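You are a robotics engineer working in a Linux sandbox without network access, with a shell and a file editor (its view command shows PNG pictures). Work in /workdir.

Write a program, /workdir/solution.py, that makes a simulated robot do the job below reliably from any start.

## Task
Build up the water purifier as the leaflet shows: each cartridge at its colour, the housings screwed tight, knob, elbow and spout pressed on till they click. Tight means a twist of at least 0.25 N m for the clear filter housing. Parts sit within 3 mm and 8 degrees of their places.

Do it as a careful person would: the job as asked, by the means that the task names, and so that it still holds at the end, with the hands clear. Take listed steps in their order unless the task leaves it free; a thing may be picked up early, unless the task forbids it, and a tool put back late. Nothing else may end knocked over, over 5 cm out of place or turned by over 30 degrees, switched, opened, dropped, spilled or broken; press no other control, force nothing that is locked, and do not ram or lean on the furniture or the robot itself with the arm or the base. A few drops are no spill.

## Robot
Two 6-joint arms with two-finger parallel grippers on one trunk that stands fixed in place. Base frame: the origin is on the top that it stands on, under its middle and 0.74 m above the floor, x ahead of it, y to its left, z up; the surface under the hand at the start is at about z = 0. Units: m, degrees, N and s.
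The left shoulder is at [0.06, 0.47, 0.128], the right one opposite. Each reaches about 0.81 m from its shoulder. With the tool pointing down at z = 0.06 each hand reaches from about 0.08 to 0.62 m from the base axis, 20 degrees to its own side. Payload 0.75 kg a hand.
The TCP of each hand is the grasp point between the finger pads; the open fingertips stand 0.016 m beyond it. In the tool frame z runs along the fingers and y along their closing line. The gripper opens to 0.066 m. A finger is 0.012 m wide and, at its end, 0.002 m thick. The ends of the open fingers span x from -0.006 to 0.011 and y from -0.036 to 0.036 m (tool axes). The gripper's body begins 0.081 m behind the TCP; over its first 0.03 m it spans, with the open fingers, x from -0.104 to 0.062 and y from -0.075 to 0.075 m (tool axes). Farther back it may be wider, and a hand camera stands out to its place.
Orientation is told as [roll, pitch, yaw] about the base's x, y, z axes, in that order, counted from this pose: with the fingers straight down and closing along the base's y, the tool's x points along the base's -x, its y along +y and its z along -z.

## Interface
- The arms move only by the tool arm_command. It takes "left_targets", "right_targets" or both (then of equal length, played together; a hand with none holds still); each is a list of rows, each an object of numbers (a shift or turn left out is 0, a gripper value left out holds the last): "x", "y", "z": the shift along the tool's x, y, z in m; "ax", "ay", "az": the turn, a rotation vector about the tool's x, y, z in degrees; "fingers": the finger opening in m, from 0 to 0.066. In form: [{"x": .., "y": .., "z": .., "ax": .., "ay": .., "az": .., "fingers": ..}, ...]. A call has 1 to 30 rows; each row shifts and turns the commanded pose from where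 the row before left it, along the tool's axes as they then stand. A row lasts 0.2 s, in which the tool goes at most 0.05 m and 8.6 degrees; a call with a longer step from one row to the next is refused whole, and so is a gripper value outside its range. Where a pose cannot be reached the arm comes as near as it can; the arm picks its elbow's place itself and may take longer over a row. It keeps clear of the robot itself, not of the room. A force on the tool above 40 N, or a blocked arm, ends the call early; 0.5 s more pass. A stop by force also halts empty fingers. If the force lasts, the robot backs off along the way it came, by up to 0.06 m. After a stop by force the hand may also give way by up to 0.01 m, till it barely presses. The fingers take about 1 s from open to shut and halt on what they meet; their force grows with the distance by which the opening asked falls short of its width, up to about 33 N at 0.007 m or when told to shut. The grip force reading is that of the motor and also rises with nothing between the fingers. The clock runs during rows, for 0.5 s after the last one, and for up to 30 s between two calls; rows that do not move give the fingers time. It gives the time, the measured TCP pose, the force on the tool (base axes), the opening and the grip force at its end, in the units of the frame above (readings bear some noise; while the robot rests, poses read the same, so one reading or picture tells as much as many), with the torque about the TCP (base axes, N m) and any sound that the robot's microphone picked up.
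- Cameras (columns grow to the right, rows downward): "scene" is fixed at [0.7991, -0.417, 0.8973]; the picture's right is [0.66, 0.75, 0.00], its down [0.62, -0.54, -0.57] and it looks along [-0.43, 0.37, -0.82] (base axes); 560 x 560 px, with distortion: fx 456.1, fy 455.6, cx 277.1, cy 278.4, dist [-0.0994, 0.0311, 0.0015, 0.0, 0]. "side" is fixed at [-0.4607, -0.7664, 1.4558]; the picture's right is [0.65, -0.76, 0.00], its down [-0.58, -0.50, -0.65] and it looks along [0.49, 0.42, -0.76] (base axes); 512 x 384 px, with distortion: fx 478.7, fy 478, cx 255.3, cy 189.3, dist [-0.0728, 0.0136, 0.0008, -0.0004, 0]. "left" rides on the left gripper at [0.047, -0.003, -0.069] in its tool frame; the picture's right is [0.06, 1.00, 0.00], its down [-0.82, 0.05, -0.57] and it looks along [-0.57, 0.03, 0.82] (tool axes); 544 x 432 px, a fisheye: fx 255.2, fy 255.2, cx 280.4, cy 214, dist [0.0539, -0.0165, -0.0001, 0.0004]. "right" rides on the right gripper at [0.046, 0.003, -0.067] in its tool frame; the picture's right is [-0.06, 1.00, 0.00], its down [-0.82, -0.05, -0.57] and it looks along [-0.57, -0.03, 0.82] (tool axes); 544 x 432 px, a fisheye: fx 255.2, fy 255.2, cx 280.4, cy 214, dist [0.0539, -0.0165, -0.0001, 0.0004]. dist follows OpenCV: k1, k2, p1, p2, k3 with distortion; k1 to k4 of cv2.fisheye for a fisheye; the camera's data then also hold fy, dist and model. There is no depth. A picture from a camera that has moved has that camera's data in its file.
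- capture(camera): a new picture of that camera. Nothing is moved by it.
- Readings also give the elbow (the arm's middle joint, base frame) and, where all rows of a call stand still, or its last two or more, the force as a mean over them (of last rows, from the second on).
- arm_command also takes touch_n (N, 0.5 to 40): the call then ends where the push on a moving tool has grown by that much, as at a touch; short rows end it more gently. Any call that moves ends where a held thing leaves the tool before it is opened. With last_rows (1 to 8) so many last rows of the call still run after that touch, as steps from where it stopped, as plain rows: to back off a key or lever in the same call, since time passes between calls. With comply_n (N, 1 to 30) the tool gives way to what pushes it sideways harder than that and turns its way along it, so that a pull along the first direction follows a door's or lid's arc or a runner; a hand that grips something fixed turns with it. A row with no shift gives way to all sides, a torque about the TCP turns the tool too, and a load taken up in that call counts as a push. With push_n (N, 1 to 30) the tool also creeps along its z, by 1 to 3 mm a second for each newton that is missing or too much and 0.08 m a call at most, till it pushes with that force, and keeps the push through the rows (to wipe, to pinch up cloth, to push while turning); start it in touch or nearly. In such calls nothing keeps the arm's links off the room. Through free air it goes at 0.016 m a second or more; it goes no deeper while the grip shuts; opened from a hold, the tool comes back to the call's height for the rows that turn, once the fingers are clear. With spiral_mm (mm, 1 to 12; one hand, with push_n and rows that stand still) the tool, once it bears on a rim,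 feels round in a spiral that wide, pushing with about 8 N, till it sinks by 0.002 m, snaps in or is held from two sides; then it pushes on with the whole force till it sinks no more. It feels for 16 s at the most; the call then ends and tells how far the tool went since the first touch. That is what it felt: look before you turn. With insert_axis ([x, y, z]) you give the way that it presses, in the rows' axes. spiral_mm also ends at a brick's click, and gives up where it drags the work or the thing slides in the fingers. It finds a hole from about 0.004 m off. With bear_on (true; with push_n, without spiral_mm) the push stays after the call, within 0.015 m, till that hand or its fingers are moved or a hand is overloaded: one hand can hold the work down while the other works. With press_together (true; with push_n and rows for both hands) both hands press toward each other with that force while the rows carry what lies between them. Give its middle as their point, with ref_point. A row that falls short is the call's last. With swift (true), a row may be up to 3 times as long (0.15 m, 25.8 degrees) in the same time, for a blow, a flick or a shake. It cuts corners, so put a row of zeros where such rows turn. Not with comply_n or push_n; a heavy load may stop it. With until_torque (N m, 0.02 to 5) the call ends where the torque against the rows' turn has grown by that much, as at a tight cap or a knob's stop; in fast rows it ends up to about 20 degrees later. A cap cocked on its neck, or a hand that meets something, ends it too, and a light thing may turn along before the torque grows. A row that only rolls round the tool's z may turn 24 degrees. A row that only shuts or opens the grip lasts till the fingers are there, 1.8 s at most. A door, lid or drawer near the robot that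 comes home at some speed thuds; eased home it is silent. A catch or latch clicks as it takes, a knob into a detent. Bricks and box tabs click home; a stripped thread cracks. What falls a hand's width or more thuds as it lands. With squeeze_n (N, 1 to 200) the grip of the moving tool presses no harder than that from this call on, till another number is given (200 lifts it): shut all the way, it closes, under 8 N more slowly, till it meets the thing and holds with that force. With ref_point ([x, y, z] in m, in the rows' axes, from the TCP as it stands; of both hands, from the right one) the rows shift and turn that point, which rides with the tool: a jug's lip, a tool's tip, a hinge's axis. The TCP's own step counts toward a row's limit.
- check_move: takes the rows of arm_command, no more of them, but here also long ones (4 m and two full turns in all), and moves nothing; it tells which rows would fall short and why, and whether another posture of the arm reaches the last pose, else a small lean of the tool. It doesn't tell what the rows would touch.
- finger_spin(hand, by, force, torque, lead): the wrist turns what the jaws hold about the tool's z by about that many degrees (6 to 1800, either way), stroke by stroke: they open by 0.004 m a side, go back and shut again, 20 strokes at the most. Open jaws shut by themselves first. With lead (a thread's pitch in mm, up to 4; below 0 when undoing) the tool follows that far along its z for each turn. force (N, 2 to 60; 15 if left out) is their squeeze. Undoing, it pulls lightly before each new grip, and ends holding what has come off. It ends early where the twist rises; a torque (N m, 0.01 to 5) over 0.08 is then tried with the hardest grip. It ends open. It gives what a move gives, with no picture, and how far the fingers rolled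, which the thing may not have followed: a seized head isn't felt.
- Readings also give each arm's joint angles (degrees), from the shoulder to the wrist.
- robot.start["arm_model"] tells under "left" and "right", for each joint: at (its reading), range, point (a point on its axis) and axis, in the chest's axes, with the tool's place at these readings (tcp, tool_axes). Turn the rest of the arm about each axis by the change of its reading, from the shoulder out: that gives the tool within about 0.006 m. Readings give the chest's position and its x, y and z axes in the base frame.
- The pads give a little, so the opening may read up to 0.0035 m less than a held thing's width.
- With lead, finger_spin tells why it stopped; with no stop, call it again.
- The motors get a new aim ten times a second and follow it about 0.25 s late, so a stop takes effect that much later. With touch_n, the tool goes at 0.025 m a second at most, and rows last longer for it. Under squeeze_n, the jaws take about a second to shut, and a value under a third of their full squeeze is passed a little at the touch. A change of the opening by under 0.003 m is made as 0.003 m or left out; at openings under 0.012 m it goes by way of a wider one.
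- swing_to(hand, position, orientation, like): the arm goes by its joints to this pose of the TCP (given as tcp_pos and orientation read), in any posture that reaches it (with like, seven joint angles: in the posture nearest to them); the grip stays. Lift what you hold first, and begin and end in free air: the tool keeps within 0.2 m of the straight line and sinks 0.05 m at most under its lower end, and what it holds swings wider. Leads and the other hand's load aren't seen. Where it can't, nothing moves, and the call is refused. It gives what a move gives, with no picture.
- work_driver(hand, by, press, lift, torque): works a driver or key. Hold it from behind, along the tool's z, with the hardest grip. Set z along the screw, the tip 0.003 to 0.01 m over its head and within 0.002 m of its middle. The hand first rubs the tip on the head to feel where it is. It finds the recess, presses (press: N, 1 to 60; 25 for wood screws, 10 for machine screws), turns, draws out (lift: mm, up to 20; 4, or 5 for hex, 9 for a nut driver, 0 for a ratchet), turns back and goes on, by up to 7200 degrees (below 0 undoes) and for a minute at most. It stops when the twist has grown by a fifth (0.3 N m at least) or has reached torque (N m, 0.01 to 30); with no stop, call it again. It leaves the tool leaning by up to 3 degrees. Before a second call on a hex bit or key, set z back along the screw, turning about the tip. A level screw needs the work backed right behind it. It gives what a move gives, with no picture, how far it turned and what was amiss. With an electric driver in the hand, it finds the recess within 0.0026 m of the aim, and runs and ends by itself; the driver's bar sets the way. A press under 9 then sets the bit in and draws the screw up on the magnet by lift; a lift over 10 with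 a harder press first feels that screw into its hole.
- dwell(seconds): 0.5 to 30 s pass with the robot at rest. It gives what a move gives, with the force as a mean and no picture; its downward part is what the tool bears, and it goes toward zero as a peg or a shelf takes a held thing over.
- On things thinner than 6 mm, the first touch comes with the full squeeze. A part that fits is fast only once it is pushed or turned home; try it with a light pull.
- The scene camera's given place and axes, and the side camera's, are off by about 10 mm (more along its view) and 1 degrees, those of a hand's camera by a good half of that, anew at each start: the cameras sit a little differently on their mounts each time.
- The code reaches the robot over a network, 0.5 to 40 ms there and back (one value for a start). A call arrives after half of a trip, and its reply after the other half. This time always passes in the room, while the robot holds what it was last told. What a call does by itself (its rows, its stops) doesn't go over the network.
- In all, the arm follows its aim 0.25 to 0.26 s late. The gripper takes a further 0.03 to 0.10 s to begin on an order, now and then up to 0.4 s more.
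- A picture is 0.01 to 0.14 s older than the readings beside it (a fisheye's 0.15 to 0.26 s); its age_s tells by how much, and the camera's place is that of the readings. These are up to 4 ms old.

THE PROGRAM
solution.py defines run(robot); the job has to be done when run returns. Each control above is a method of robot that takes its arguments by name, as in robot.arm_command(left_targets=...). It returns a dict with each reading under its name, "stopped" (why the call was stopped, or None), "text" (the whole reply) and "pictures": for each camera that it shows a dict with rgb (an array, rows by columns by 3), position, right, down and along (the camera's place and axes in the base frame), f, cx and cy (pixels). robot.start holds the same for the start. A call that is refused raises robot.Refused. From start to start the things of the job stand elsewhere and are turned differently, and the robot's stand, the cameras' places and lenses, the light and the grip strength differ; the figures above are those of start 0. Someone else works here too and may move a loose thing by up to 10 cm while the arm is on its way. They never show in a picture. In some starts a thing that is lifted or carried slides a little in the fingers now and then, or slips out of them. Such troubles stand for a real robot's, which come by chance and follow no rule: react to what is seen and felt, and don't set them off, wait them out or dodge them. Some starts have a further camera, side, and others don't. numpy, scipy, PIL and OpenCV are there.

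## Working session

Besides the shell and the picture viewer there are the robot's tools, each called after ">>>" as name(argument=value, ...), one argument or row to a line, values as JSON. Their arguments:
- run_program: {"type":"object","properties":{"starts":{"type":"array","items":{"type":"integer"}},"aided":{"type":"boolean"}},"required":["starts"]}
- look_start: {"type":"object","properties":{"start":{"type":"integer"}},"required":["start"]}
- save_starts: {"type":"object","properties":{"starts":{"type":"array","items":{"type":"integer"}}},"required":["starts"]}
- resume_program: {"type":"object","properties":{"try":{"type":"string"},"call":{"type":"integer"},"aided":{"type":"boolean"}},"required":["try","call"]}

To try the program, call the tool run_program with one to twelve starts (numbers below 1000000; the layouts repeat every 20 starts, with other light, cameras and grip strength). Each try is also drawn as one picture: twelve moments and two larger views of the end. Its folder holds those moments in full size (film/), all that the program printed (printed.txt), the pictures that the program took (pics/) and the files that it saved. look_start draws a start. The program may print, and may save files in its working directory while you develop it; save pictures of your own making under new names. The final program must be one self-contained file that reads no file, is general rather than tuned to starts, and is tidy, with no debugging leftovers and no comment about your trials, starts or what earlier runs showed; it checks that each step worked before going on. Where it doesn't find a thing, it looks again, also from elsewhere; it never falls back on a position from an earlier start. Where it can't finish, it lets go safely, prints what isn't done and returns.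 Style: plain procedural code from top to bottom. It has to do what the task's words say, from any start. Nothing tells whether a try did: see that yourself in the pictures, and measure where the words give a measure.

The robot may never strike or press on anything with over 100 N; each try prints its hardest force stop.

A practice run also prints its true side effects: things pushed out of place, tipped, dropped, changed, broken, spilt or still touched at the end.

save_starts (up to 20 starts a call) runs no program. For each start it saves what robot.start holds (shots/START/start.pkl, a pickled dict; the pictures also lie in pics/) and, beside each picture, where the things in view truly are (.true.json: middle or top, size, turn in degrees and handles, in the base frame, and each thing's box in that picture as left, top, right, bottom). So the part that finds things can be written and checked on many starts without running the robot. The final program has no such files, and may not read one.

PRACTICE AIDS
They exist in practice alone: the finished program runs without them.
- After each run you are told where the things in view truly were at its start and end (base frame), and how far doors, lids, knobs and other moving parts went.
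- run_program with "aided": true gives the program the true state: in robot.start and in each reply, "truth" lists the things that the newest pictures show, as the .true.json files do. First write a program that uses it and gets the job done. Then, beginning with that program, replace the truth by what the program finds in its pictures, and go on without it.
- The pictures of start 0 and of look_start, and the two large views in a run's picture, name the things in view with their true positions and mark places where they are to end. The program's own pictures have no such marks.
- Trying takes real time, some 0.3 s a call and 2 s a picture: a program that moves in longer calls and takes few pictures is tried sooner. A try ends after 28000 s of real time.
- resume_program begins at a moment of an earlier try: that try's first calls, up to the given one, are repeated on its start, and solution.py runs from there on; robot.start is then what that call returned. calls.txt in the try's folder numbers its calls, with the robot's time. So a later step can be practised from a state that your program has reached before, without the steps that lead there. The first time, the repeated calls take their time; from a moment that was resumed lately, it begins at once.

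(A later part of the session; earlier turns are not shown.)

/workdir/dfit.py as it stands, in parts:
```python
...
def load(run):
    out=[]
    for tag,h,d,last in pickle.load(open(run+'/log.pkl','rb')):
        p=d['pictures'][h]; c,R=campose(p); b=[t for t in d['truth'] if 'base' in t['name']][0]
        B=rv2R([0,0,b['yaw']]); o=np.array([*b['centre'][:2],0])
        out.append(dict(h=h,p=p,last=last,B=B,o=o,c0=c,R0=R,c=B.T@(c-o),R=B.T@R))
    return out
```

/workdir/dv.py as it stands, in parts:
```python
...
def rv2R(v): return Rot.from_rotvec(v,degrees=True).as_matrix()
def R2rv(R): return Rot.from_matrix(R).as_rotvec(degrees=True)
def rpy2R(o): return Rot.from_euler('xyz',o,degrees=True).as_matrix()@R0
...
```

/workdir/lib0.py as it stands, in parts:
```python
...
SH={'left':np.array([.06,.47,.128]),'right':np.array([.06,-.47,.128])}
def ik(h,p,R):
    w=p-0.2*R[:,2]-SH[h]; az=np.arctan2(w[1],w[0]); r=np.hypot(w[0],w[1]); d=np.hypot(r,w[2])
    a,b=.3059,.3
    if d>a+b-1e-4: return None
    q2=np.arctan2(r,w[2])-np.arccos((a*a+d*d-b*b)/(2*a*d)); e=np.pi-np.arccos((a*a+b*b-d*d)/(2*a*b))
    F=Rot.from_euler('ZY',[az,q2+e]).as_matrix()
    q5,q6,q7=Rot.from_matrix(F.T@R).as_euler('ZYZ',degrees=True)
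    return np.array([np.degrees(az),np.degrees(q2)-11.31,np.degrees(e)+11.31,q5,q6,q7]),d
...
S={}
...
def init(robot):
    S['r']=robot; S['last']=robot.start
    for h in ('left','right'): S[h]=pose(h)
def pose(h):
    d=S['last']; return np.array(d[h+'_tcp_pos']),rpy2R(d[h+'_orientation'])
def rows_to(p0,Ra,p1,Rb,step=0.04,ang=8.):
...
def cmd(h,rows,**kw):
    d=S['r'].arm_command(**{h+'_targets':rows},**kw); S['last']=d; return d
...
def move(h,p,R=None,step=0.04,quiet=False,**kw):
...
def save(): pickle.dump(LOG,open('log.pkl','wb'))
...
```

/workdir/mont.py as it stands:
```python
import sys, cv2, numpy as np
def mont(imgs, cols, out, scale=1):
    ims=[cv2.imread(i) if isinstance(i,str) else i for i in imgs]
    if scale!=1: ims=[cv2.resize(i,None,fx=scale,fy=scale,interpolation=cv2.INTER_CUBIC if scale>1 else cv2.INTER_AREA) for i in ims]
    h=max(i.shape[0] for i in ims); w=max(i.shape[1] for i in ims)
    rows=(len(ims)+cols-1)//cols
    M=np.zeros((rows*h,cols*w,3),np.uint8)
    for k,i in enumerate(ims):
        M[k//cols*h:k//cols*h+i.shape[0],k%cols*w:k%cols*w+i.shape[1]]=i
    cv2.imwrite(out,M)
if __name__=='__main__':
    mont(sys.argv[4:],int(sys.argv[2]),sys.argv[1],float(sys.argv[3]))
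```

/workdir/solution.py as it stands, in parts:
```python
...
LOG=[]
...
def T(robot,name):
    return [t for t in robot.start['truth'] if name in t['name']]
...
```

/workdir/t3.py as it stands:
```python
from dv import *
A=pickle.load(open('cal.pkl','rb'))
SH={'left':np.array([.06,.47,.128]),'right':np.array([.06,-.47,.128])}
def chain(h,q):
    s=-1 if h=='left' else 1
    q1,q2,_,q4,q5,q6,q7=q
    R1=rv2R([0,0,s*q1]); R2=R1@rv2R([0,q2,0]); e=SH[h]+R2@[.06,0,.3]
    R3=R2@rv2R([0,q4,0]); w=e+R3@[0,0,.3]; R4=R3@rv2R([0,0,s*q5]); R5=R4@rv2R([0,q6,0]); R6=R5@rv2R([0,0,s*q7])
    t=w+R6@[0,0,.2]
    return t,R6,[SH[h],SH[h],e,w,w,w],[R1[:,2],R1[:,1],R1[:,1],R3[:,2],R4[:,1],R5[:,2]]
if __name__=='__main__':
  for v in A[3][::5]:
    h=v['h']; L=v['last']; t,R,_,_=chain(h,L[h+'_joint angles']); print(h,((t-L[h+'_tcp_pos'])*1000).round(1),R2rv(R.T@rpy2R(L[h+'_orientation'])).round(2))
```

```bash
cd /workdir; cat > t4.py <<'E'
from t3 import *
def torques(h,q):
    t,R,P,Ax=chain(h,q)
    # masses: upper arm, forearm, hand
    pts=[((P[1]+P[2])/2,.8,1),((P[2]+P[3])/2,.7,2),(t-R[:,2]*.12+R[:,0]*-0.01,.9,5)]
    return np.array([sum(m*np.cross(x-P[j],[0,0,-9.81])@Ax[j] for x,m,k in pts if k>=j) for j in range(6)])
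def prep(V):
    for v in V:
        h=v['h']; L=v['last']; q=L[h+'_joint angles']; v['tau']=torques(h,q); t,R,P,Ax=chain(h,q)
        v['t']=np.array(L[h+'_tcp_pos']); v['Rt']=rpy2R(L[h+'_orientation']); v['P']=np.array(P); v['Ax']=np.array(Ax)
        v['W']=np.linalg.cholesky(np.linalg.inv(v['cov']+np.diag([.2,.2,.2,.03,.03,.03])**2)).T
        F=np.array(L[h+'_contact_force']); T=np.array(L[h+'_wrist_torque']); v['fr']=np.array([(np.cross(v['t']-p,F)+T)@a for p,a in zip(P,Ax)])
def pred(v,dq,m,b):
    c,R=v['c0']+v['Rt']@m[:3]*1e-3,v['Rt']@rv2R(m[3:])@v['Rt'].T@v['R0']
    for j in range(5,-1,-1):
        Q=rv2R(v['Ax'][j]*dq[j]); c=v['P'][j]+Q@(c-v['P'][j]); R=Q@R
    B=v['B']@rv2R([0,0,b[2]]); o=v['o']+np.r_[b[:2],0]*1e-3
    return np.r_[(B.T@(c-o)-v['c'])*1e3,R2rv(v['R'].T@B.T@R)]
if __name__=='__main__':
 for s_,V in A.items():
  prep(V)
  for mode in (0,1,2):
    def res(x,raw=False):
        r=[]
        for v in V:
            y=x[3:][24*(v['h']=='right'):][:24]; dq=y[:6]+(mode>0)*y[12:18]*v['tau']+(mode>1)*y[18:24]*np.tanh(v['fr']/[.3,1,1,.1,.1,.05]); e=pred(v,dq,y[6:12],x[:3]); r.append(e if raw else v['W']@e)
        if raw: return np.array(r)
        return np.r_[np.concatenate(r),x[:3]/[.4,.4,.3],x[3:]*np.tile(np.r_[[.3]*6,[.1]*3,[1]*3,[1]*6,[1]*6],2)]
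    s=least_squares(res,np.zeros(51),loss='soft_l1',max_nfev=15); r=res(s.x,True)
    print(s_,mode,'cost',round(s.cost),'rms',r.std(0).round(2),'base',s.x[:3].round(2))
    if mode>0:
      for k in (0,1):
        y=s.x[3+24*k:][:24]; print('   off',y[:6].round(2),'cam',y[6:12].round(2),'sag',y[12:18].round(2),'fr',y[18:].round(2) if mode>1 else '')
E
python3 t4.py
```

```text
3 0 cost 258 rms [1.03 1.89 1.36 0.37 0.38 0.27] base [0.32 1.77 0.07]
3 1 cost 951 rms [4.56 3.92 1.88 0.74 0.52 0.29] base [-0.05  0.91 -0.38]
   off [-0.42  1.24 -0.14  1.41 -0.86  0.5 ] cam [-2.4   0.59  0.34 -0.09 -1.7   0.13] sag [ 0.   -0.01 -0.08 -0.05 -0.02  0.05] fr 
   off [ 1.17 -0.75 -0.08 -1.04 -2.49 -0.17] cam [ 0.37 -1.74 -0.01  0.47 -0.15  1.27] sag [-0.    0.08  0.16  0.41  0.17  0.04] fr 
3 2 cost 1493 rms [5.89 5.01 2.97 0.64 0.74 0.35] base [ 0.04  0.26 -0.27]
   off [-0.3   0.45 -0.11  1.25 -0.53  0.37] cam [-0.61  0.05  0.09 -0.16 -1.12  0.35] sag [ 0.    0.13 -0.23 -0.09  0.02  0.  ] fr [-0.01  0.45 -0.09 -0.04 -0.28  0.07]
   off [ 0.9  -0.1  -0.07 -0.69 -1.31  0.14] cam [ 0.13 -0.49  0.09  0.83 -0.23  0.55] sag [ 0.    0.02 -0.11  0.16 -0.07  0.02] fr [ 0.09  0.06  0.09  0.32 -0.21  0.16]
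23 0 cost 145 rms [0.7  1.44 1.11 0.29 0.27 0.18] base [3.43 1.81 0.13]
23 1 cost 364 rms [1.5  2.19 1.59 0.4  0.41 0.28] base [ 0.22  0.87 -0.58]
   off [-0.45  0.89  0.07  1.33 -0.39  0.39] cam [-1.26  0.3   0.97  0.23  0.12  0.2 ] sag [ 0.   -0.03 -0.11 -0.45 -0.7   0.06] fr 
   off [ 1.15 -0.66 -0.13 -0.92 -2.44 -0.11] cam [ 0.42 -1.91 -0.21  0.89 -0.61  1.43] sag [0.   0.05 0.21 0.91 0.34 0.06] fr 
23 2 cost 457 rms [2.17 2.6  1.85 0.36 0.5  0.25] base [ 0.15  0.51 -0.67]
   off [-0.44  0.94 -0.    1.33 -0.65  0.32] cam [-0.49 -0.02  0.39  0.19  0.05  0.35] sag [ 0.   -0.03 -0.08 -0.25 -0.22  0.01] fr [-0.08  0.02 -0.04 -0.04  0.1   0.13]
   off [ 1.23 -0.35 -0.08 -0.99 -2.03  0.4 ] cam [ 0.37 -0.89  0.11  1.22 -0.39  1.13] sag [ 0.    0.02  0.09  0.35 -0.05  0.03] fr [-0.05 -0.12  0.09  0.09 -0.12  0.03]
15 0 cost 861 rms [3.51 3.17 1.13 0.63 0.45 0.3 ] base [-1.26 -0.3  -0.44]
15 1 cost 2007 rms [7.81 3.8  1.91 1.49 1.38 0.87] base [-0.27 -0.02 -0.97]
   off [ 0.91  0.15  0.08 -4.47  0.53 -0.62] cam [-0.51  0.09  0.01  0.59 -1.54 -0.66] sag [-0.   -0.09  0.27 -0.22 -0.13 -0.02] fr 
   off [-0.04  0.51  0.07 -0.69  0.03 -0.21] cam [-0.19 -0.47  0.21  0.47  0.08  0.16] sag [-0.   -0.01  0.08 -0.15 -0.16 -0.  ] fr 
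15 2 cost 2416 rms [9.21 3.89 2.2  1.79 1.54 1.01] base [-0.13  0.03 -1.18]
   off [ 0.37  0.1   0.08 -3.74  0.47 -0.77] cam [-0.42 -0.01 -0.03  0.9  -1.51 -0.74] sag [-0.   -0.08  0.31 -0.15 -0.05 -0.01] fr [ 0.1   0.31  0.06 -0.45  0.19 -0.02]
   off [-0.07  0.41  0.06 -0.67 -0.04 -0.09] cam [-0.1  -0.33  0.16  0.44  0.1   0.18] sag [ 0.    0.    0.11 -0.13 -0.11 -0.  ] fr [-0.02  0.01 -0.02 -0.    0.07  0.04]
```

```bash
cd /workdir; sed -i "s/s=least_squares(res,np.zeros(51),loss='soft_l1',max_nfev=15)/s=least_squares(res,np.zeros(51),method='lm',max_nfev=300)/" t4.py; python3 t4.py
```

```text
3 0 cost 246 rms [0.64 1.46 1.2  0.3  0.28 0.17] base [2.43 1.25 0.01]
3 1 cost 236 rms [0.62 1.4  1.2  0.29 0.27 0.16] base [ 2.79  0.71 -0.02]
   off [-0.43  0.2  -0.11  1.54 -0.4   0.17] cam [-10.39   2.29   6.27   0.12  -0.34   0.2 ] sag [ 0.   -0.02 -0.06  0.05  0.34  0.39] fr 
   off [ 0.81  0.1   0.4  -0.94 -2.68  0.36] cam [ 0.8  -7.1  -3.65  0.05 -0.13 -0.2 ] sag [ 0.    0.01 -0.02  0.17  0.15  0.73] fr 
3 2 cost 231 rms [0.62 1.39 1.18 0.29 0.27 0.16] base [ 2.79  0.68 -0.01]
   off [-0.43  0.22 -0.07  1.54 -0.4   0.18] cam [-10.39   2.27   6.25   0.12  -0.34   0.19] sag [ 0.   -0.02 -0.07  0.05  0.33  0.34] fr [-0.   -0.01  0.   -0.01 -0.01  0.  ]
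   off [ 0.8   0.06  0.46 -0.94 -2.65  0.43] cam [ 0.79 -7.2  -3.33  0.05 -0.13 -0.28] sag [ 0.    0.01 -0.04  0.24  0.26  0.92] fr [ 0.03 -0.01  0.01 -0.02 -0.02 -0.03]
23 0 cost 255 rms [0.78 1.39 1.12 0.28 0.27 0.17] base [2.61 1.57 0.13]
23 1 cost 244 rms [0.74 1.39 1.12 0.27 0.27 0.17] base [2.95 1.1  0.1 ]
   off [-0.38  0.18 -0.21  1.5  -0.33 -0.09] cam [-1.85 -0.44  6.52  0.26  0.11  0.15] sag [ 0.   -0.01 -0.04 -0.    0.46  0.88] fr 
   off [ 0.93  0.11  0.77 -0.91 -2.68  0.74] cam [ 0.25 -7.01 -3.    0.73 -0.39 -0.46] sag [ 0.    0.01 -0.11  0.27  0.3   0.11] fr 
23 2 cost 240 rms [0.75 1.37 1.1  0.27 0.27 0.17] base [2.9  1.11 0.11]
   off [-0.38  0.2   0.07  1.51 -0.33 -0.1 ] cam [-1.88 -0.45  6.53  0.26  0.1   0.14] sag [ 0.   -0.01 -0.11  0.08  0.49  0.8 ] fr [ 0.   -0.04  0.04  0.   -0.04 -0.01]
   off [ 0.94  0.13  0.77 -0.92 -2.67  0.76] cam [ 0.27 -7.03 -3.02  0.73 -0.39 -0.49] sag [ 0.    0.   -0.11  0.29  0.27  0.14] fr [-0.01  0.    0.01 -0.01 -0.02 -0.02]
15 0 cost 250 rms [0.82 1.81 0.92 0.26 0.31 0.22] base [-0.39 -1.2  -0.06]
15 1 cost 226 rms [0.78 1.67 0.93 0.25 0.28 0.21] base [-1.23 -0.68 -0.  ]
   off [ 3.2  -0.83  1.37 -7.39  1.8   1.4 ] cam [-9.09  1.01  6.66  0.09 -0.3  -0.17] sag [ 0.    0.04 -0.33  0.65  0.66 -1.28] fr 
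   off [-0.08  0.01 -0.15 -0.58  0.61 -1.06] cam [-0.34 -4.07  5.27  0.22 -0.03 -0.1 ] sag [ 0.   -0.    0.11  0.46 -0.05 -1.46] fr 
15 2 cost 223 rms [0.78 1.66 0.93 0.25 0.28 0.21] base [-1.25 -0.72  0.  ]
   off [ 3.19 -0.84  1.24 -7.39  1.81  1.38] cam [-9.09  1.    6.77  0.09 -0.31 -0.16] sag [ 0.    0.04 -0.3   0.69  0.65 -1.21] fr [ 0.    0.01  0.   -0.01 -0.01 -0.02]
   off [-0.09 -0.   -0.18 -0.57  0.59 -1.06] cam [-0.32 -4.11  5.27  0.22 -0.03 -0.11] sag [ 0.   -0.    0.12  0.49  0.01 -1.53] fr [-0.01 -0.01  0.01 -0.01  0.   -0.02]
```

```bash
cd /workdir; cat > t5.py <<'E'
from t4 import *
def predB(v,y,m,b):
    c,R=v['c0']+v['Rt']@m[:3]*1e-3,v['Rt']@rv2R(m[3:])@v['Rt'].T@v['R0']
    Q=rv2R(y[3:]); c=v['t']+Q@(c-v['t'])+y[:3]*1e-3; R=Q@R
    B=v['B']@rv2R([0,0,b[2]]); o=v['o']+np.r_[b[:2],0]*1e-3
    return np.r_[(B.T@(c-o)-v['c'])*1e3,R2rv(v['R'].T@B.T@R)]
for s_,V in A.items():
  prep(V)
  for mode,P in enumerate((pred,predB)):
    def res(x,raw=False):
        r=[]
        for v in V:
            y=x[3:][12*(v['h']=='right'):][:12]; e=P(v,y[:6],y[6:12],x[:3])
            if raw:
                tgt=np.array([0,.028,.04]); r.append(np.r_[e[:3]+v['R']@np.cross(np.radians(e[3:]),v['R'].T@(tgt-v['c']))*1e3,v['R']@e[3:]])
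            else: r.append(v['W']@e)
        if raw: return np.array(r)
        return np.r_[np.concatenate(r),x[:3]/[.4,.4,.3],x[3:]*np.tile(np.r_[[.1]*6,[.1]*3,[1]*3],2)]
    s=least_squares(res,np.zeros(27),method='lm',max_nfev=300); r=res(s.x,True)
    print(s_,mode,'cost',round(s.cost),'rms at target',r.std(0).round(2),'base',s.x[:3].round(2))
    for k in (0,1):
        y=s.x[3+12*k:][:12]; print('   off',y[:6].round(2),'cam',y[6:12].round(2))
    if mode==0 and s_==15: print(np.c_[r.round(1),[v['last'][v['h']+'_joint angles'] for v in V]][:22])
E
python3 t5.py; python3 mont.py v/a.png 4 0.8 shots/{0,1,2,3}/pics/000_left.png runs/005_start23/pics/000_left.png shots/15/pics/000_left.png shots/3/pics/000_right.png runs/005_start23/pics/000_right.png; cat shots/3/pics/000_left.json runs/005_start23/pics/000_left.json
```

```text
3 0 cost 246 rms at target [0.32 0.3  0.39 0.38 0.17 0.07] base [2.43 1.25 0.01]
   off [-0.44 -0.02 -0.12  1.54 -0.43  0.02] cam [-10.31   2.29   5.93   0.12  -0.34   0.31]
   off [ 0.86  0.23  0.32 -0.93 -2.71  0.42] cam [ 0.88 -7.03 -4.03  0.05 -0.14 -0.23]
3 1 cost 1571 rms at target [0.83 1.16 1.46 0.44 0.23 0.23] base [ 0.   -0.01 -0.65]
   off [-0.23 -2.45  0.55  0.41 -1.95 -1.57] cam [-10.24   3.53   4.88   0.39  -0.24  -0.15]
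   off [-1.9  10.73 -8.33  1.03 -2.51  1.81] cam [  1.82  -5.64 -10.84  -0.14   0.29   1.81]
23 0 cost 254 rms at target [0.34 0.32 0.41 0.36 0.19 0.08] base [2.61 1.57 0.13]
   off [-0.39  0.04 -0.17  1.51 -0.36 -0.15] cam [-1.81 -0.5   6.06  0.26  0.1   0.16]
   off [ 0.98  0.23  0.35 -0.9  -2.71  0.79] cam [ 0.37 -6.95 -3.59  0.74 -0.39 -0.49]
23 1 cost 1544 rms at target [0.84 1.19 1.44 0.39 0.23 0.24] base [ 0.01 -0.01 -0.67]
   off [-0.06 -2.32  0.53  0.43 -1.87 -1.61] cam [-1.82  0.73  5.25  0.52  0.21 -0.41]
   off [-3.12 10.91 -8.54  1.04 -2.45  1.81] cam [  1.36  -5.1  -10.34   0.57   0.03   1.96]
15 0 cost 247 rms at target [0.29 0.31 0.34 0.43 0.17 0.1 ] base [-0.39 -1.2  -0.06]
   off [ 3.21 -0.26 -0.1  -7.38  1.82  1.7 ] cam [-9.17  0.94  5.1   0.07 -0.24 -0.41]
   off [-0.19  0.09  0.25 -0.58  0.56 -1.32] cam [-0.23 -4.    4.55  0.23  0.    0.1 ]
[[   0.1   -0.3    0.9   -0.6    0.3    0.1   50.9   32.5    0.    48.2   -0.6   92.1 -125.4]
 [   0.8    0.1   -0.2   -0.4   -0.    -0.    41.6   28.     0.    53.     2.4   93.2 -102.4]
 [  -0.4   -0.1    0.6   -0.5    0.3    0.3   50.9   21.3    0.    69.9   -0.3   82.7  -83.6]
 [  -0.3   -0.3    0.5   -0.1    0.     0.1   51.8   37.6    0.    44.9   -1.8  108.4  -68.2]
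 [   0.2    0.8   -0.5    0.1   -0.2   -0.    53.2   31.6    0.    56.6    2.6  104.8  -40.6]
 [  -0.4   -0.     0.1   -0.2    0.3    0.2   62.4   -1.8    0.   104.1   -7.7   66.4  -20.7]
 [   0.1    0.3   -0.3   -0.5    0.1    0.1   62.1   17.     0.    71.9   -7.6   96.6   -5.2]
 [   0.3    0.    -0.6   -0.4    0.2    0.1   61.7   17.1    0.    67.1   -1.7  101.7    9.7]
 [   0.2   -0.8   -0.1   -0.4    0.1    0.    68.9  -14.1    0.   120.3    0.6   50.    47.1]
 [  -0.2   -0.    -0.2   -0.4    0.1   -0.    71.    33.1    0.    53.    -0.2   96.5   78. ]
 [  -0.4    0.2    0.1    0.7   -0.1    0.1   72.7   30.7    0.    49.5   -6.6   80.7  148. ]
 [  -0.2    0.2   -0.5    0.4    0.1    0.1   69.1   30.4    0.    59.9   -3.    73.6  146.1]
 [  -0.1    0.3   -0.1   -0.8    0.2   -0.    76.2   28.4    0.    56.5   -2.    92.9   91.2]
 [  -0.     0.2   -0.4   -0.8    0.1   -0.1   76.8   18.7    0.    69.3   -2.8   87.    81.8]
 [   0.3    0.    -0.3   -0.9    0.1    0.    70.7   13.7    0.    74.1   -6.    93.9   22.9]
 [  -0.1   -0.1   -0.3    0.     0.1    0.1   65.3    0.     0.    98.4   -5.5   75.    -2. ]
 [  -0.2   -0.     0.1   -0.7    0.1    0.1   52.8   15.9    0.    81.2    2.2   81.3  -22.9]
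 [   0.3    0.5   -0.3   -0.    -0.2   -0.1   57.5   25.2    0.    55.8   -4.1  106.6  -34.5]
 [   0.1    0.2    0.1    0.1   -0.1    0.    54.8   32.1    0.    54.2   -2.9  105.5  -56.1]
 [   0.1   -0.2    0.8   -0.4    0.2    0.1   47.6   27.9    0.    55.4   -0.1   96.8  -80.6]
 [   0.     0.4   -0.    -0.5    0.     0.    46.5   23.2    0.    64.2    2.3   84.1  -98.4]
 [  -0.7    0.5   -0.5   -0.2    0.2    0.1   44.5    4.1    0.   104.5   16.    42.  -129.6]]
15 1 cost 6493 rms at target [2.1  1.48 1.98 0.84 0.45 0.63] base [-0.01 -0.01  1.87]
   off [ 0.01  7.58  9.09 -2.7   7.93  6.9 ] cam [-11.15  -0.14   9.42  -0.75   0.15   3.63]
   off [ 3.26 -3.94 -1.   -1.15 -0.22  1.94] cam [-0.24 -7.8   6.97  0.12 -0.22 -0.99]
{"position": [0.2794, 0.1317, 0.3348], "right": [-0.0552, 0.9984, 0.0128], "down": [0.8212, 0.038, 0.5694], "along": [0.568, 0.0419, -0.822], "f": 255.2, "cx": 280.4, "cy": 214.0, "fy": 255.2, "dist": [0.0539, -0.0165, -0.0001, 0.0004], "model": "fisheye", "age_s": 0.18}{"position": [0.2808, 0.1273, 0.2925], "right": [-0.0542, 0.9984, 0.0135], "down": [0.822, 0.0369, 0.5682], "along": [0.5668, 0.0419, -0.8228], "f": 255.2, "cx": 280.4, "cy": 214.0, "fy": 255.2, "dist": [0.0539, -0.0165, -0.0001, 0.0004], "model": "fisheye", "age_s": 0.182}
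```

View /workdir/v/a.png

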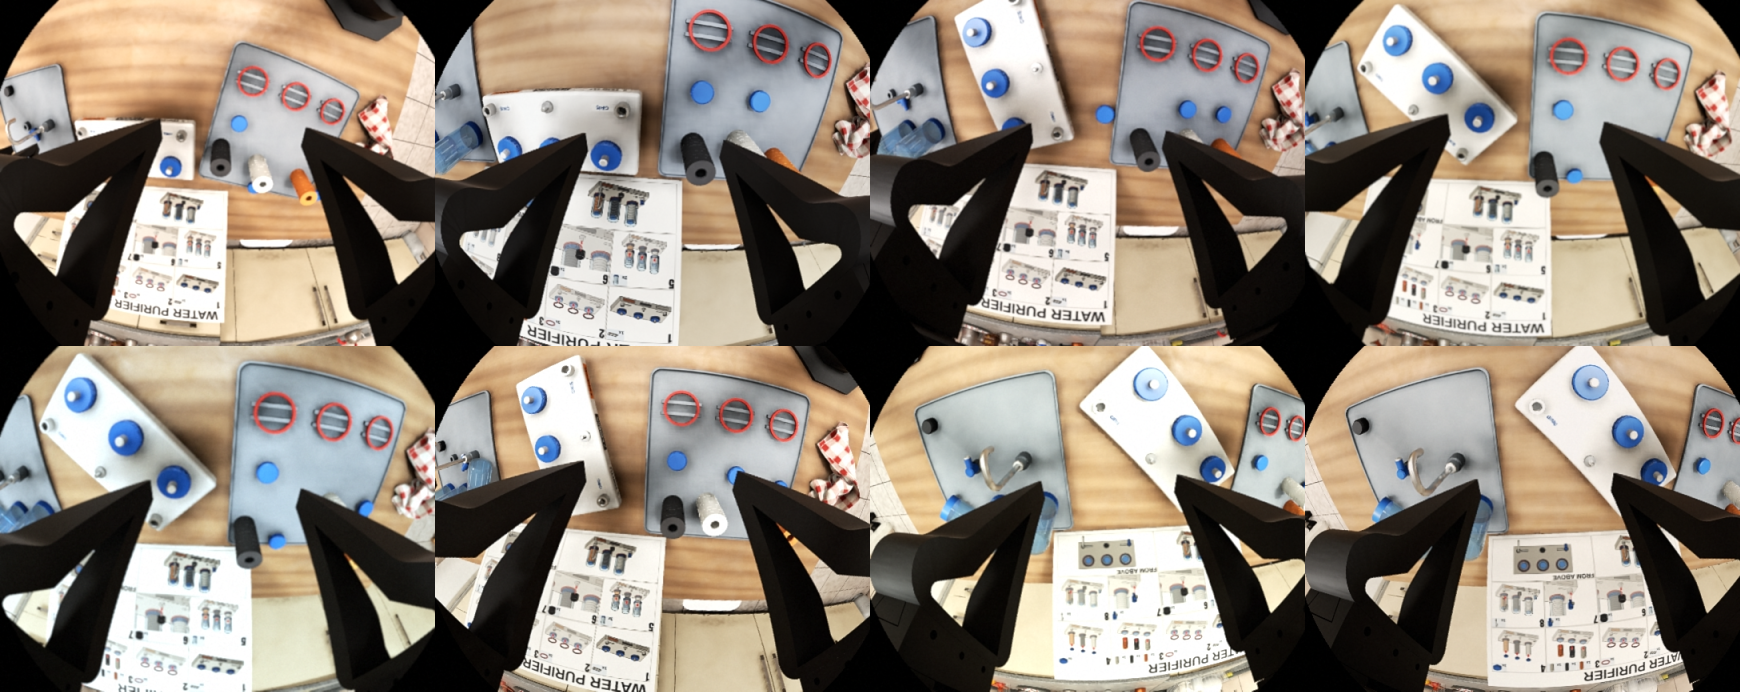

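```bash
cd /workdir; cat >> lib0.py <<'E'
def fk(h,q):
    R1=rv2R([0,0,q[0]]); R2=R1@rv2R([0,q[1],0]); e=SH[h]+R2@[.06,0,.3]
    R3=R2@rv2R([0,q[2],0]); w=e+R3@[0,0,.3]; R4=R3@rv2R([0,0,q[3]]); R5=R4@rv2R([0,q[4],0]); R6=R5@rv2R([0,0,q[5]])
    return w+R6@[0,0,.2],R6,np.array([SH[h],SH[h],e,w,w,w]),np.array([R1[:,2],R1[:,1],R1[:,1],R3[:,2],R4[:,1],R5[:,2]])
def tau(h):
    d=S['last']; q=ik(h,*pose(h))[0]; t,R,P,A=fk(h,q); F=np.array(d[h+'_contact_force']); T=np.array(d[h+'_wrist_torque'])
    return np.sum((np.cross(t-P,F)+T)*A,1)
E
sed -i 's/a,b=.3059,.3/a,b=np.hypot(.06,.3),.3/' lib0.py
cat lib0.py > solution.py; cat >> solution.py <<'E'
def run(robot):
    init(robot); h='right'; rng=np.random.default_rng(0); D=[]
    move('left',[0.25,0.4,0.25],quiet=True)
    move(h,[0.3,-0.15,0.2],[0,0,30],quiet=True)
    q=ik(h,*S[h])[0]
    def step(dq,n=1):
        q[:]+=dq; p,R=fk(h,q)[:2]; cmd(h,rows_to(*S[h],p,R)+[{}]*(n-1)); S[h]=(p,R)
        D.append(np.r_[q,ik(h,*pose(h))[0],tau(h)])
    for j in range(6):
        for s in [1]*7+[-1]*12+[1]*5: step(np.eye(6)[j]*s*0.15)
    for i in range(60): step(rng.normal(0,1,6)*rng.choice([.2,.5,1.5]))
    for i in range(10): step(np.zeros(6),3)
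    np.save('D.npy',np.array(D))
E
```

```text
(no output)
```

>>> run_program(
  starts=[3],
)

```text
start 3: the program ran to its end; ended at 166 s after 216 calls; force stops 0; side effects: none; picture: runs/006_start3/film.png
truly, at the start (base frame, m): purifier base middle [0.359, -0.014, 0.029], turned 43.0 degrees; red sealing ring middle [0.31, 0.373, 0.013], turned -90.0 degrees; white filter cartridge middle [0.446, 0.319, 0.047], turned 173.0 degrees; blue cartridge stopper middle [0.528, 0.237, 0.013], turned -92.0 degrees; red sealing ring middle [0.31, 0.285, 0.013], turned -90.0 degrees; black filter cartridge middle [0.499, 0.174, 0.047], turned -107.0 degrees; blue cartridge stopper middle [0.448, 0.398, 0.013], turned 116.0 degrees; red sealing ring middle [0.31, 0.197, 0.013], turned -90.0 degrees; orange filter cartridge middle [0.511, 0.367, 0.047], turned 28.0 degrees; blue cartridge stopper middle [0.395, 0.197, 0.013], turned -90.0 degrees; clear filter housing middle [0.48, -0.237, 0.061], turned -90.0 degrees; clear filter housing middle [0.48, -0.325, 0.061], turned -90.0 degrees; clear filter housing middle [0.49, -0.399, 0.032], turned 139.0 degrees; blue inlet elbow middle [0.373, -0.35, 0.022], turned -90.0 degrees; black flow knob middle [0.289, -0.427, 0.014], turned 29.0 degrees; swan neck spout middle [0.359, -0.255, 0.076], turned -90.0 degrees
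truly, at the end (base frame, m): purifier base middle [0.359, -0.014, 0.029], turned 43.0 degrees; red sealing ring middle [0.31, 0.373, 0.013], turned -90.0 degrees; white filter cartridge middle [0.446, 0.319, 0.047], turned 173.0 degrees; blue cartridge stopper middle [0.528, 0.237, 0.013], turned -92.0 degrees; red sealing ring middle [0.31, 0.285, 0.013], turned -90.0 degrees; black filter cartridge middle [0.499, 0.174, 0.047], turned -107.0 degrees; blue cartridge stopper middle [0.448, 0.398, 0.013], turned 116.0 degrees; red sealing ring middle [0.31, 0.197, 0.013], turned -90.0 degrees; orange filter cartridge middle [0.511, 0.367, 0.047], turned 28.0 degrees; blue cartridge stopper middle [0.395, 0.197, 0.013], turned -90.0 degrees; clear filter housing middle [0.48, -0.237, 0.061], turned -90.0 degrees; clear filter housing middle [0.48, -0.325, 0.061], turned -90.0 degrees; clear filter housing middle [0.49, -0.399, 0.032], turned 139.0 degrees; blue inlet elbow middle [0.373, -0.35, 0.022], turned -90.0 degrees; black flow knob middle [0.289, -0.427, 0.014], turned 29.0 degrees; swan neck spout middle [0.359, -0.255, 0.076], turned -90.0 degrees
```

```bash
cd /workdir; python3 - <<'E'
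import numpy as np
np.set_printoptions(suppress=True,linewidth=200,precision=2)
D=np.load('runs/006_start3/D.npy'); c,m,t=D[:,:6],D[:,6:12],D[:,12:]
e=c-m
for j in range(6):
    s=slice(24*j,24*j+24); print(j,'e',e[s,j]); print('   t',t[s,j])
for j in range(6):
    A=np.c_[e[:,j],np.ones(len(e))]; k=np.linalg.lstsq(A,t[:,j],rcond=None)[0]; print(j,k,(A@k-t[:,j]).std(),np.percentile(e[144:,j],[2,25,75,98]))
print(e[-11:]); 
E
```

```text
0 e [ 0.3   0.16  0.26  0.25  0.26  0.29  0.36  0.21  0.06 -0.09 -0.14 -0.17 -0.18 -0.21 -0.12 -0.18 -0.07 -0.12 -0.07  0.09  0.25  0.3   0.34  0.23]
   t [-0.66 -0.21  0.14 -0.53 -0.04 -0.36 -0.33 -0.17 -0.02 -0.17 -0.12  0.02  0.14 -0.12  0.36  0.26  0.12  0.19  0.21  0.   -0.1  -0.39 -0.24 -0.15]
1 e [-0.21 -0.06  0.11  0.27  0.37  0.57  0.66  0.51  0.36  0.16  0.03 -0.1  -0.25 -0.4  -0.52 -0.7  -0.81 -0.94 -1.06 -0.91 -0.69 -0.54 -0.37 -0.21]
   t [-0.19 -0.84 -0.08 -0.65 -1.01 -0.57 -1.13 -0.65 -0.25 -0.05  0.68 -0.22  0.13  0.56  0.63  1.13  1.67  0.85  1.34  1.08  1.04  0.5  -0.6  -0.67]
2 e [ 0.12  0.24  0.15  0.11  0.27  0.08 -0.02 -0.09 -0.23 -0.43 -0.4  -0.24 -0.23 -0.39 -0.5  -0.36 -0.36 -0.49 -0.42 -0.24 -0.15  0.04  0.19  0.08]
   t [-2.73 -2.64 -2.35 -1.46 -1.58 -2.94 -2.07 -0.72  1.    1.54  3.17  2.39 -0.22  1.22  2.22  2.8  -0.01  1.95  3.03 -0.59 -2.84 -0.75 -1.45 -2.71]
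3 e [ 0.1   0.25 -0.05  0.1   0.25  0.05  0.2   0.05 -0.1   0.06 -0.09 -0.24  0.02 -0.13 -0.28 -0.02 -0.17 -0.32 -0.04  0.11  0.26  0.06  0.11  0.32]
   t [-0.13 -0.21  0.07  0.04  0.01  0.01 -0.2  -0.05  0.19 -0.08 -0.19  0.03 -0.03  0.06  0.06  0.02  0.04  0.09  0.14 -0.06 -0.05 -0.13 -0.06 -0.06]
4 e [ 0.22  0.36 -0.05  0.08  0.23  0.45  0.61  0.37  0.23  0.09  0.02 -0.15 -0.31 -0.37 -0.43 -0.35 -0.41 -0.32 -0.35 -0.2   0.19  0.38  0.01  0.16]
   t [-0.46 -0.73  0.52  0.74 -1.02 -1.81 -1.86 -1.09 -0.55  0.35 -0.8   0.54  1.45  0.17  0.72  0.34  1.07  0.98  0.82  0.64 -0.64 -1.42  0.91  0.21]
5 e [ 0.18  0.33  0.18  0.33  0.28  0.43  0.59  0.44  0.29  0.14 -0.01 -0.15 -0.3  -0.05 -0.08 -0.23  0.02 -0.12 -0.28 -0.13  0.02  0.18  0.33  0.17]
   t [ 0.04  0.02 -0.02 -0.03 -0.06 -0.   -0.04 -0.02 -0.03 -0.03  0.02  0.01 -0.    0.04  0.03 -0.    0.02  0.01  0.01  0.04  0.   -0.02  0.01 -0.01]
0 [-0.42 -0.04] 0.21626881509389675 [-0.36 -0.28  0.08  0.26]
1 [-1.23  0.02] 0.7954167994772887 [-0.97 -0.72 -0.1   0.49]
2 [-3.72 -1.01] 1.4765764102997403 [-0.85 -0.59 -0.01  0.65]
3 [-0.17 -0.02] 0.1135576318506794 [-0.14  0.09  0.38  0.61]
4 [-1.67 -0.51] 0.979653519786037 [-0.38 -0.11  0.21  0.41]
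5 [-0.04 -0.  ] 0.02622295014180363 [-0.53 -0.27 -0.05  0.18]
[[-0.35 -0.7  -0.85  0.34  0.17 -0.12]
 [-0.33 -0.63 -0.77  0.36  0.24 -0.17]
 [-0.32 -0.64 -0.68  0.36  0.16 -0.16]
 [-0.36 -0.59 -0.69  0.42  0.21 -0.2 ]
 [-0.3  -0.57 -0.67  0.31  0.21 -0.11]
 [-0.34 -0.5  -0.68  0.37  0.24 -0.15]
 [-0.32 -0.51 -0.61  0.36  0.18 -0.14]
 [-0.35 -0.46 -0.65  0.45  0.28 -0.26]
 [-0.29 -0.44 -0.66  0.34  0.3  -0.17]
 [-0.29 -0.44 -0.6   0.34  0.24 -0.18]
 [-0.3  -0.38 -0.64  0.39  0.31 -0.17]]
```

```bash
cd /workdir; cat > lib1.py <<'E'
import numpy as np, cv2, pickle, time
from scipy.spatial.transform import Rotation as Rot
np.set_printoptions(suppress=True,linewidth=170)
R0=np.diag([-1.,1.,-1.]); Z=np.array([0,0,1.])
def rv2R(v): return Rot.from_rotvec(v,degrees=True).as_matrix()
def R2rv(R): return Rot.from_matrix(R).as_rotvec(degrees=True)
def rpy2R(o): return Rot.from_euler('xyz',o,degrees=True).as_matrix()@R0
SH={'left':np.array([.06,.47,.128]),'right':np.array([.06,-.47,.128])}
def fk(h,q):
    R1=rv2R([0,0,q[0]]); R2=R1@rv2R([0,q[1],0]); e=SH[h]+R2@[.06,0,.3]
    R3=R2@rv2R([0,q[2],0]); w=e+R3@[0,0,.3]; R6=R3@rv2R([0,0,q[3]])@rv2R([0,q[4],0])@rv2R([0,0,q[5]])
    return w+R6@[0,0,.2],R6
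def ik(h,p,R):
    w=p-0.2*R[:,2]-SH[h]; az=np.arctan2(w[1],w[0]); r=np.hypot(w[0],w[1]); d=np.hypot(r,w[2])
    a,b=np.hypot(.06,.3),.3
    assert d<a+b,('reach',h,p,d)
    q2=np.arctan2(r,w[2])-np.arccos((a*a+d*d-b*b)/(2*a*d)); e=np.pi-np.arccos((a*a+b*b-d*d)/(2*a*b))
    F=Rot.from_euler('ZY',[az,q2+e]).as_matrix()
    q4,q5,q6=Rot.from_matrix(F.T@R).as_euler('ZYZ',degrees=True)
    if abs(q4)>110: q4,q5,q6=(q4%360)-180,-q5,(q6%360)-180
    return np.array([np.degrees(az),np.degrees(q2)-11.31,np.degrees(e)+11.31,q4,q5,q6])
def down(h,p,roll=0.,tilt=0.):
    az=np.degrees(np.arctan2(*(np.array(p)-SH[h])[1::-1]))
    return rv2R([0,0,az])@rv2R([0,-tilt,0])@rv2R([0,0,roll])@R0
def ori(yaw,tilt=0.): return rv2R([0,0,yaw])@rv2R([0,-tilt,0])@R0
S={}; LOG=[]; OUT=open('out.txt','w')
OFF={3:{'left':np.array([-0.44,-0.02,-0.12,1.54,-0.43,0.02]),'right':np.array([0.86,0.23,0.32,-0.93,-2.71,0.42])},
 15:{'left':np.array([3.21,-0.26,-0.1,-7.38,1.82,1.7]),'right':np.array([-0.19,0.09,0.25,-0.58,0.56,-1.32])}}
def say(*a): print(*a,file=OUT,flush=True)
def init(robot,s): S['r']=robot; S['last']=robot.start; S['off']=OFF[s]
def rpose(h):
    d=S['last']; return np.array(d[h+'_tcp_pos']),rpy2R(d[h+'_orientation'])
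def qtrue(h): return ik(h,*rpose(h))+S['off'][h]
def pose(h): return fk(h,qtrue(h))
def rows_along(h,qs):
    rows=[]; P=[fk(h,q-S['off'][h]) for q in qs]
    for (p0,Ra),(p1,Rb) in zip(P,P[1:]):
        rows.append(dict(zip(('x','y','z','ax','ay','az'),map(float,np.r_[Ra.T@(p1-p0),R2rv(Ra.T@Rb)]))))
    return rows
def cmd(h,rows,**kw):
    for i in range(0,len(rows),30):
        d=S['r'].arm_command(**{h+'_targets':rows[i:i+30]},**kw); S['last']=d
        if d['stopped']: break
    return d
def show(h,tag,*names):
    d=S['last'];q,Q=pose(h)
    extra={k:v for k,v in d.items() if not any(k.endswith(e) for e in ('_tcp_pos','_orientation','_contact_force','_wrist_torque','_finger_gap','_finger_force','angles','_elbow','z of','mean force')) and k not in('text','truth','pictures','time_s','chest position','chest axes') and v}
    say(h[0],tag,(q*1000).round(1),'F',d[h+'_contact_force'],'T',d[h+'_wrist_torque'],'g',d[h+'_finger_gap'],d[h+'_finger_force'],'t',d['time_s'],extra or '',*[tr(n) for n in names])
def T(name,k=0): return [t for t in S['last']['truth'] if name in t['name']][k]
def C(name,k=0): return np.array(T(name,k)['centre'])
def tr(n):
    t=T(*n) if isinstance(n,tuple) else T(n); return f"| {n} {np.round(np.array(t['centre'])*1000)} y{t['yaw']} t{t['tilt']} {t['foot_top_z']}"
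def swing(h,p,R):
    q0,q1=qtrue(h),ik(h,np.array(p,float),R); n=1
    while True:
        rows=rows_along(h,np.linspace(q0,q1,n+1))
        if all(np.linalg.norm([r['x'],r['y'],r['z']])<.04 and np.linalg.norm([r['ax'],r['ay'],r['az']])<8.3 for r in rows): break
        n+=1
    return cmd(h,rows)
def line(h,p,R=None,step=.02,**kw):
    p0,Ra=pose(h); R=Ra if R is None else R; p=np.array(p,float); rv=R2rv(Ra.T@R)
    n=int(max(np.linalg.norm(p-p0)/step,np.linalg.norm(rv)/7))+1
    return cmd(h,rows_along(h,[ik(h,p0+(p-p0)*t,Ra@rv2R(rv*t)) for t in np.linspace(0,1,n+1)]),**kw)
def fine(h,p,R,tol=.0008,n=10,step=.02):
    E=[]
    for i in range(n):
        line(h,p,R,step); e=pose(h)[0]-p; E.append(round(float(np.linalg.norm(e))*1000,1))
        if np.linalg.norm(e*[1,1,.6])<tol: break
    say('  fine',E)
def grip(h,g,**kw): return cmd(h,[{'fingers':g}],**kw)
def cap(c,tag=''):
    d=S['r'].capture(camera=c); LOG.append((tag,c,d,{k:v for k,v in S['last'].items() if k!='pictures'})); return d
def save(): pickle.dump(LOG,open('log.pkl','wb'))
def lookat(t,dist,R):
    return np.array(t)-R@np.array([-.57,0,.82])*dist-R@np.array([.047,0,-.068])
def onbase(x,y,z):
    b=T('base'); return rv2R([0,0,b['yaw']])@[x,y,z]+np.r_[b['centre'][:2],0]
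E
cat lib1.py > solution.py; cat >> solution.py <<'E'
def run(robot):
    init(robot,3); h='left'
    swing('right',[.25,-.35,.25],down('right',[.25,-.35,0]))
    # ring by its outside, gently
    c=C('ring',2); R=ori(90); R=ori(-90)
    swing(h,c+[0,0,.1],R); fine(h,c+[0,0,.03],R); fine(h,c+[0,0,.011],R); show(h,'at ring',('ring',2)); cap(h)
    for f in (1,3,8):
        grip(h,0,squeeze_n=f); cmd(h,[{}]*5); show(h,f'sq{f}',('ring',2)); cap(h)
        grip(h,.066)
    grip(h,0,squeeze_n=2); cmd(h,[{}]*5); line(h,c+[0,0,.1],R); show(h,'lifted',('ring',2)); 
    t=onbase(.088,.028,0); R=down(h,t); swing(h,t+[0,0,.1],R); fine(h,t+[0,0,.065],R); show(h,'over',('ring',2)); cap(h); say(t)
    for z in (.058,.052,.047):
        fine(h,t+[0,0,z],R,n=3); show(h,'dn',('ring',2),'base')
    cap(h); grip(h,.066); line(h,t+[0,0,.1],R); show(h,'rel',('ring',2),'base'); cap(h)
    # base: lift by the middle boss
    t=onbase(0,.028,0); R=down(h,t,0,10); swing(h,t+[0,0,.12],R); fine(h,t+[0,0,.048],R); grip(h,0,squeeze_n=200); show(h,'boss','base'); robot.dwell(seconds=1)
    for i in range(4): line(h,pose(h)[0]+[0,0,.012],R); show(h,'lift','base')
    cap('scene')
    line(h,pose(h)[0]+[-.1,0,0],R); show(h,'moved','base')
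    line(h,pose(h)[0],rv2R([0,0,-40])@R); show(h,'turned','base')
    p=pose(h)[0]; line(h,[p[0],p[1],.046]); show(h,'down','base'); grip(h,.066); line(h,pose(h)[0]+[0,0,.1]); show(h,'end','base')
    save()
E
```

```text
(no output)
```

>>> run_program(
  starts=[3],
  aided=true,
)

```text
start 3: the program ran to its end; ended at 82 s after 78 calls; force stops 1, the hardest at 40 N; side effects: none; picture: runs/007_start3/film.png
truly, at the start (base frame, m): purifier base middle [0.359, -0.014, 0.029], turned 43.0 degrees; red sealing ring middle [0.31, 0.373, 0.013], turned -90.0 degrees; white filter cartridge middle [0.446, 0.319, 0.047], turned 173.0 degrees; blue cartridge stopper middle [0.528, 0.237, 0.013], turned -92.0 degrees; red sealing ring middle [0.31, 0.285, 0.013], turned -90.0 degrees; black filter cartridge middle [0.499, 0.174, 0.047], turned -107.0 degrees; blue cartridge stopper middle [0.448, 0.398, 0.013], turned 116.0 degrees; red sealing ring middle [0.31, 0.197, 0.013], turned -90.0 degrees; orange filter cartridge middle [0.511, 0.367, 0.047], turned 28.0 degrees; blue cartridge stopper middle [0.395, 0.197, 0.013], turned -90.0 degrees; clear filter housing middle [0.48, -0.237, 0.061], turned -90.0 degrees; clear filter housing middle [0.48, -0.325, 0.061], turned -90.0 degrees; clear filter housing middle [0.49, -0.399, 0.032], turned 139.0 degrees; blue inlet elbow middle [0.373, -0.35, 0.022], turned -90.0 degrees; black flow knob middle [0.289, -0.427, 0.014], turned 29.0 degrees; swan neck spout middle [0.359, -0.255, 0.076], turned -90.0 degrees
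truly, at the end (base frame, m): purifier base middle [0.287, -0.005, 0.029], turned 49.0 degrees; red sealing ring middle [0.312, 0.389, 0.013], turned -94.0 degrees; white filter cartridge middle [0.445, 0.324, 0.047], turned 169.0 degrees; blue cartridge stopper middle [0.522, 0.238, 0.013], turned -95.0 degrees; red sealing ring middle [0.306, 0.301, 0.013], turned -94.0 degrees; black filter cartridge middle [0.49, 0.176, 0.047], turned -110.0 degrees; blue cartridge stopper middle [0.451, 0.403, 0.013], turned 112.0 degrees; red sealing ring middle [0.323, 0.08, 0.032], turned -45.0 degrees; orange filter cartridge middle [0.512, 0.368, 0.047], turned 24.0 degrees; blue cartridge stopper middle [0.388, 0.206, 0.013], turned -93.0 degrees; clear filter housing middle [0.48, -0.237, 0.061], turned -90.0 degrees; clear filter housing middle [0.48, -0.325, 0.061], turned -90.0 degrees; clear filter housing middle [0.49, -0.399, 0.032], turned 139.0 degrees; blue inlet elbow middle [0.373, -0.35, 0.022], turned -90.0 degrees; black flow knob middle [0.289, -0.427, 0.014], turned 29.0 degrees; swan neck spout middle [0.359, -0.255, 0.076], turned -90.0 degrees
```

```bash
cd /workdir; cat runs/007_start3/out.txt; cd runs/007_start3/pics; python3 - <<'E'
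import sys,glob,cv2
sys.path.insert(0,'/workdir')
from mont import mont
f=sorted(glob.glob('*left.png'))[1:]
mont([cv2.imread(x)[80:320,140:420] for x in f]+[cv2.imread(sorted(glob.glob('*scene.png'))[-1])[120:360,150:430]],4,'/workdir/v/a.png',1.5)
E
```

```text
  fine [7.5, 1.0, 1.9, 4.7, 1.6, 1.7, 1.7, 1.2, 1.0, 1.7]
  fine [8.4, 0.2]
l at ring [309.8 196.9  23.9] F [1.2, -1.1, 4.0] T [0.26, 0.25, 0.02] g 0.066 0.1 t 14.1  | ('ring', 2) [310. 197.  13.] y-90.0 t0 [0.011, 0.016]
l sq1 [309.  197.7  21.1] F [2.1, -2.3, 2.2] T [0.19, 0.24, 0.03] g 0.033 1.2 t 18.6  | ('ring', 2) [307. 197.  13.] y-90.0 t0 [0.011, 0.016]
l sq3 [310.1 198.4  20.9] F [-0.4, 0.3, 1.0] T [-0.01, -0.16, -0.06] g 0.0318 1.5 t 24.6  | ('ring', 2) [308. 197.  13.] y-93.0 t0 [0.011, 0.016]
l sq8 [309.9 198.6  21.1] F [-1.7, 2.1, 0.5] T [-0.26, -0.15, 0.05] g 0.0264 6.0 t 31.4  | ('ring', 2) [308. 197.  14.] y-93.0 t1 [0.011, 0.016]
l lifted [307.4 198.8 102.9] F [0.8, 0.9, -6.2] T [-0.27, -0.13, 0.06] g 0.0297 2.0 t 37.8  | ('ring', 2) [305. 197.  94.] y-92.0 t1 [0.091, 0.097]
  fine [7.5, 2.6, 4.5, 4.5, 4.4, 1.9, 1.3, 1.7, 1.2, 1.0]
l over [404.9  65.8  65.3] F [9.0, -9.8, -2.9] T [0.28, 0.08, -0.02] g 0.0557 4.3 t 47.9  | ('ring', 2) [403.  64.  56.] y-51.0 t1 [0.054, 0.059]
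[0.40426317 0.06649376 0.        ]
  fine [4.9, 3.7, 2.7]
l dn [403.6  65.9  60.5] F [2.7, -1.8, 0.0] T [-0.29, -0.11, 0.04] g 0.0557 4.1 t 50.1  | ('ring', 2) [402.  64.  51.] y-52.0 t1 [0.049, 0.054] | base [359. -14.  29.] y43.0 t0 [0.0, 0.058]
  fine [6.8, 1.8, 2.1]
l dn [405.1  67.8  50.6] F [-3.9, 4.9, 3.3] T [0.1, 0.15, -0.01] g 0.0558 2.8 t 53.0  | ('ring', 2) [403.  66.  43.] y-52.0 t13 [0.033, 0.052] | base [359. -14.  29.] y43.0 t0 [0.0, 0.058]
  fine [2.2, 2.1, 2.2]
l dn [406.1  67.6  46.8] F [3.7, -2.8, 8.1] T [0.28, 0.18, 0.18] g 0.0559 3.3 t 55.4  | ('ring', 2) [404.  66.  40.] y-52.0 t16 [0.029, 0.051] | base [359. -14.  29.] y43.0 t0 [0.0, 0.058]
l rel [399.3  65.5  78.2] F [0.6, -0.6, -7.1] T [-0.3, -0.1, 0.03] g 0.0657 0.1 t 58.3  | ('ring', 2) [405.  66.  32.] y-50.0 t0 [0.03, 0.035] | base [359. -14.  29.] y43.0 t0 [0.0, 0.058]
  fine [16.6, 2.1, 2.1, 2.1, 1.8, 1.6, 1.6, 1.6, 1.6, 1.2]
l boss [342.4   7.1  48.4] F [-1.5, 10.3, 7.5] T [-0.42, -0.05, -0.1] g 0.045 33.4 t 69.2  | base [359. -14.  29.] y43.0 t0 [0.0, 0.058]
l lift [340.5   8.8  48.7] F [-2.3, 10.1, -6.2] T [-0.36, -0.52, -0.05] g 0.045 33.4 t 71.4  | base [357. -12.  29.] y43.0 t0 [0.0, 0.058]
l lift [336.9  11.4  48.6] F [0.0, 6.7, -12.8] T [-0.49, -0.19, 0.04] g 0.045 32.9 t 72.3  | base [353.  -9.  29.] y43.0 t0 [0.0, 0.058]
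l lift [336.9  11.4  48.6] F [17.0, -22.3, -11.9] T [0.42, 0.37, 0.03] g 0.045 33.0 t 73.2  | base [353.  -9.  29.] y43.0 t0 [0.0, 0.058]
l lift [336.9  11.6  48.6] F [-2.9, 3.5, -0.4] T [-0.45, -0.13, -0.03] g 0.045 32.6 t 74.2 {'stopped': 'stopped in row 1 (left hand): the force on the tool passed its limit at 40 N (the readings are from after the stop); the commanded pose is now the measured one', 'stops so far': '1, the hardest at 40 N', 'stopped in row 1 (left hand)': 'the force on the tool passed its limit at 40 N (the readings are from after the stop); the commanded pose is now the measured one'} | base [353.  -9.  29.] y43.0 t0 [0.0, 0.058]
l moved [298.9  34.5  49.2] F [22.3, -8.2, -0.9] T [-0.13, 0.0, 0.17] g 0.0452 32.2 t 76.0 {'stops so far': '1, the hardest at 40 N'} | base [320.  13.  29.] y49.0 t0 [0.0, 0.058]
l turned [276.2  33.3  48.8] F [3.2, 17.3, 0.8] T [0.03, 0.06, 0.26] g 0.037 33.6 t 78.4 {'stops so far': '1, the hardest at 40 N'} | base [292.  -5.  29.] y48.0 t0 [0.0, 0.058]
l down [276.3  33.3  48.8] F [5.1, 17.2, 6.0] T [0.15, 0.4, 0.24] g 0.0366 33.8 t 79.2 {'stops so far': '1, the hardest at 40 N'} | base [291.  -5.  29.] y48.0 t0 [0.0, 0.058]
l end [237.6  12.6 135.1] F [-0.1, -1.4, -7.0] T [-0.28, -0.07, 0.03] g 0.0656 0.1 t 82.0 {'stops so far': '1, the hardest at 40 N'} | base [287.  -5.  29.] y49.0 t0 [0.0, 0.058]
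```

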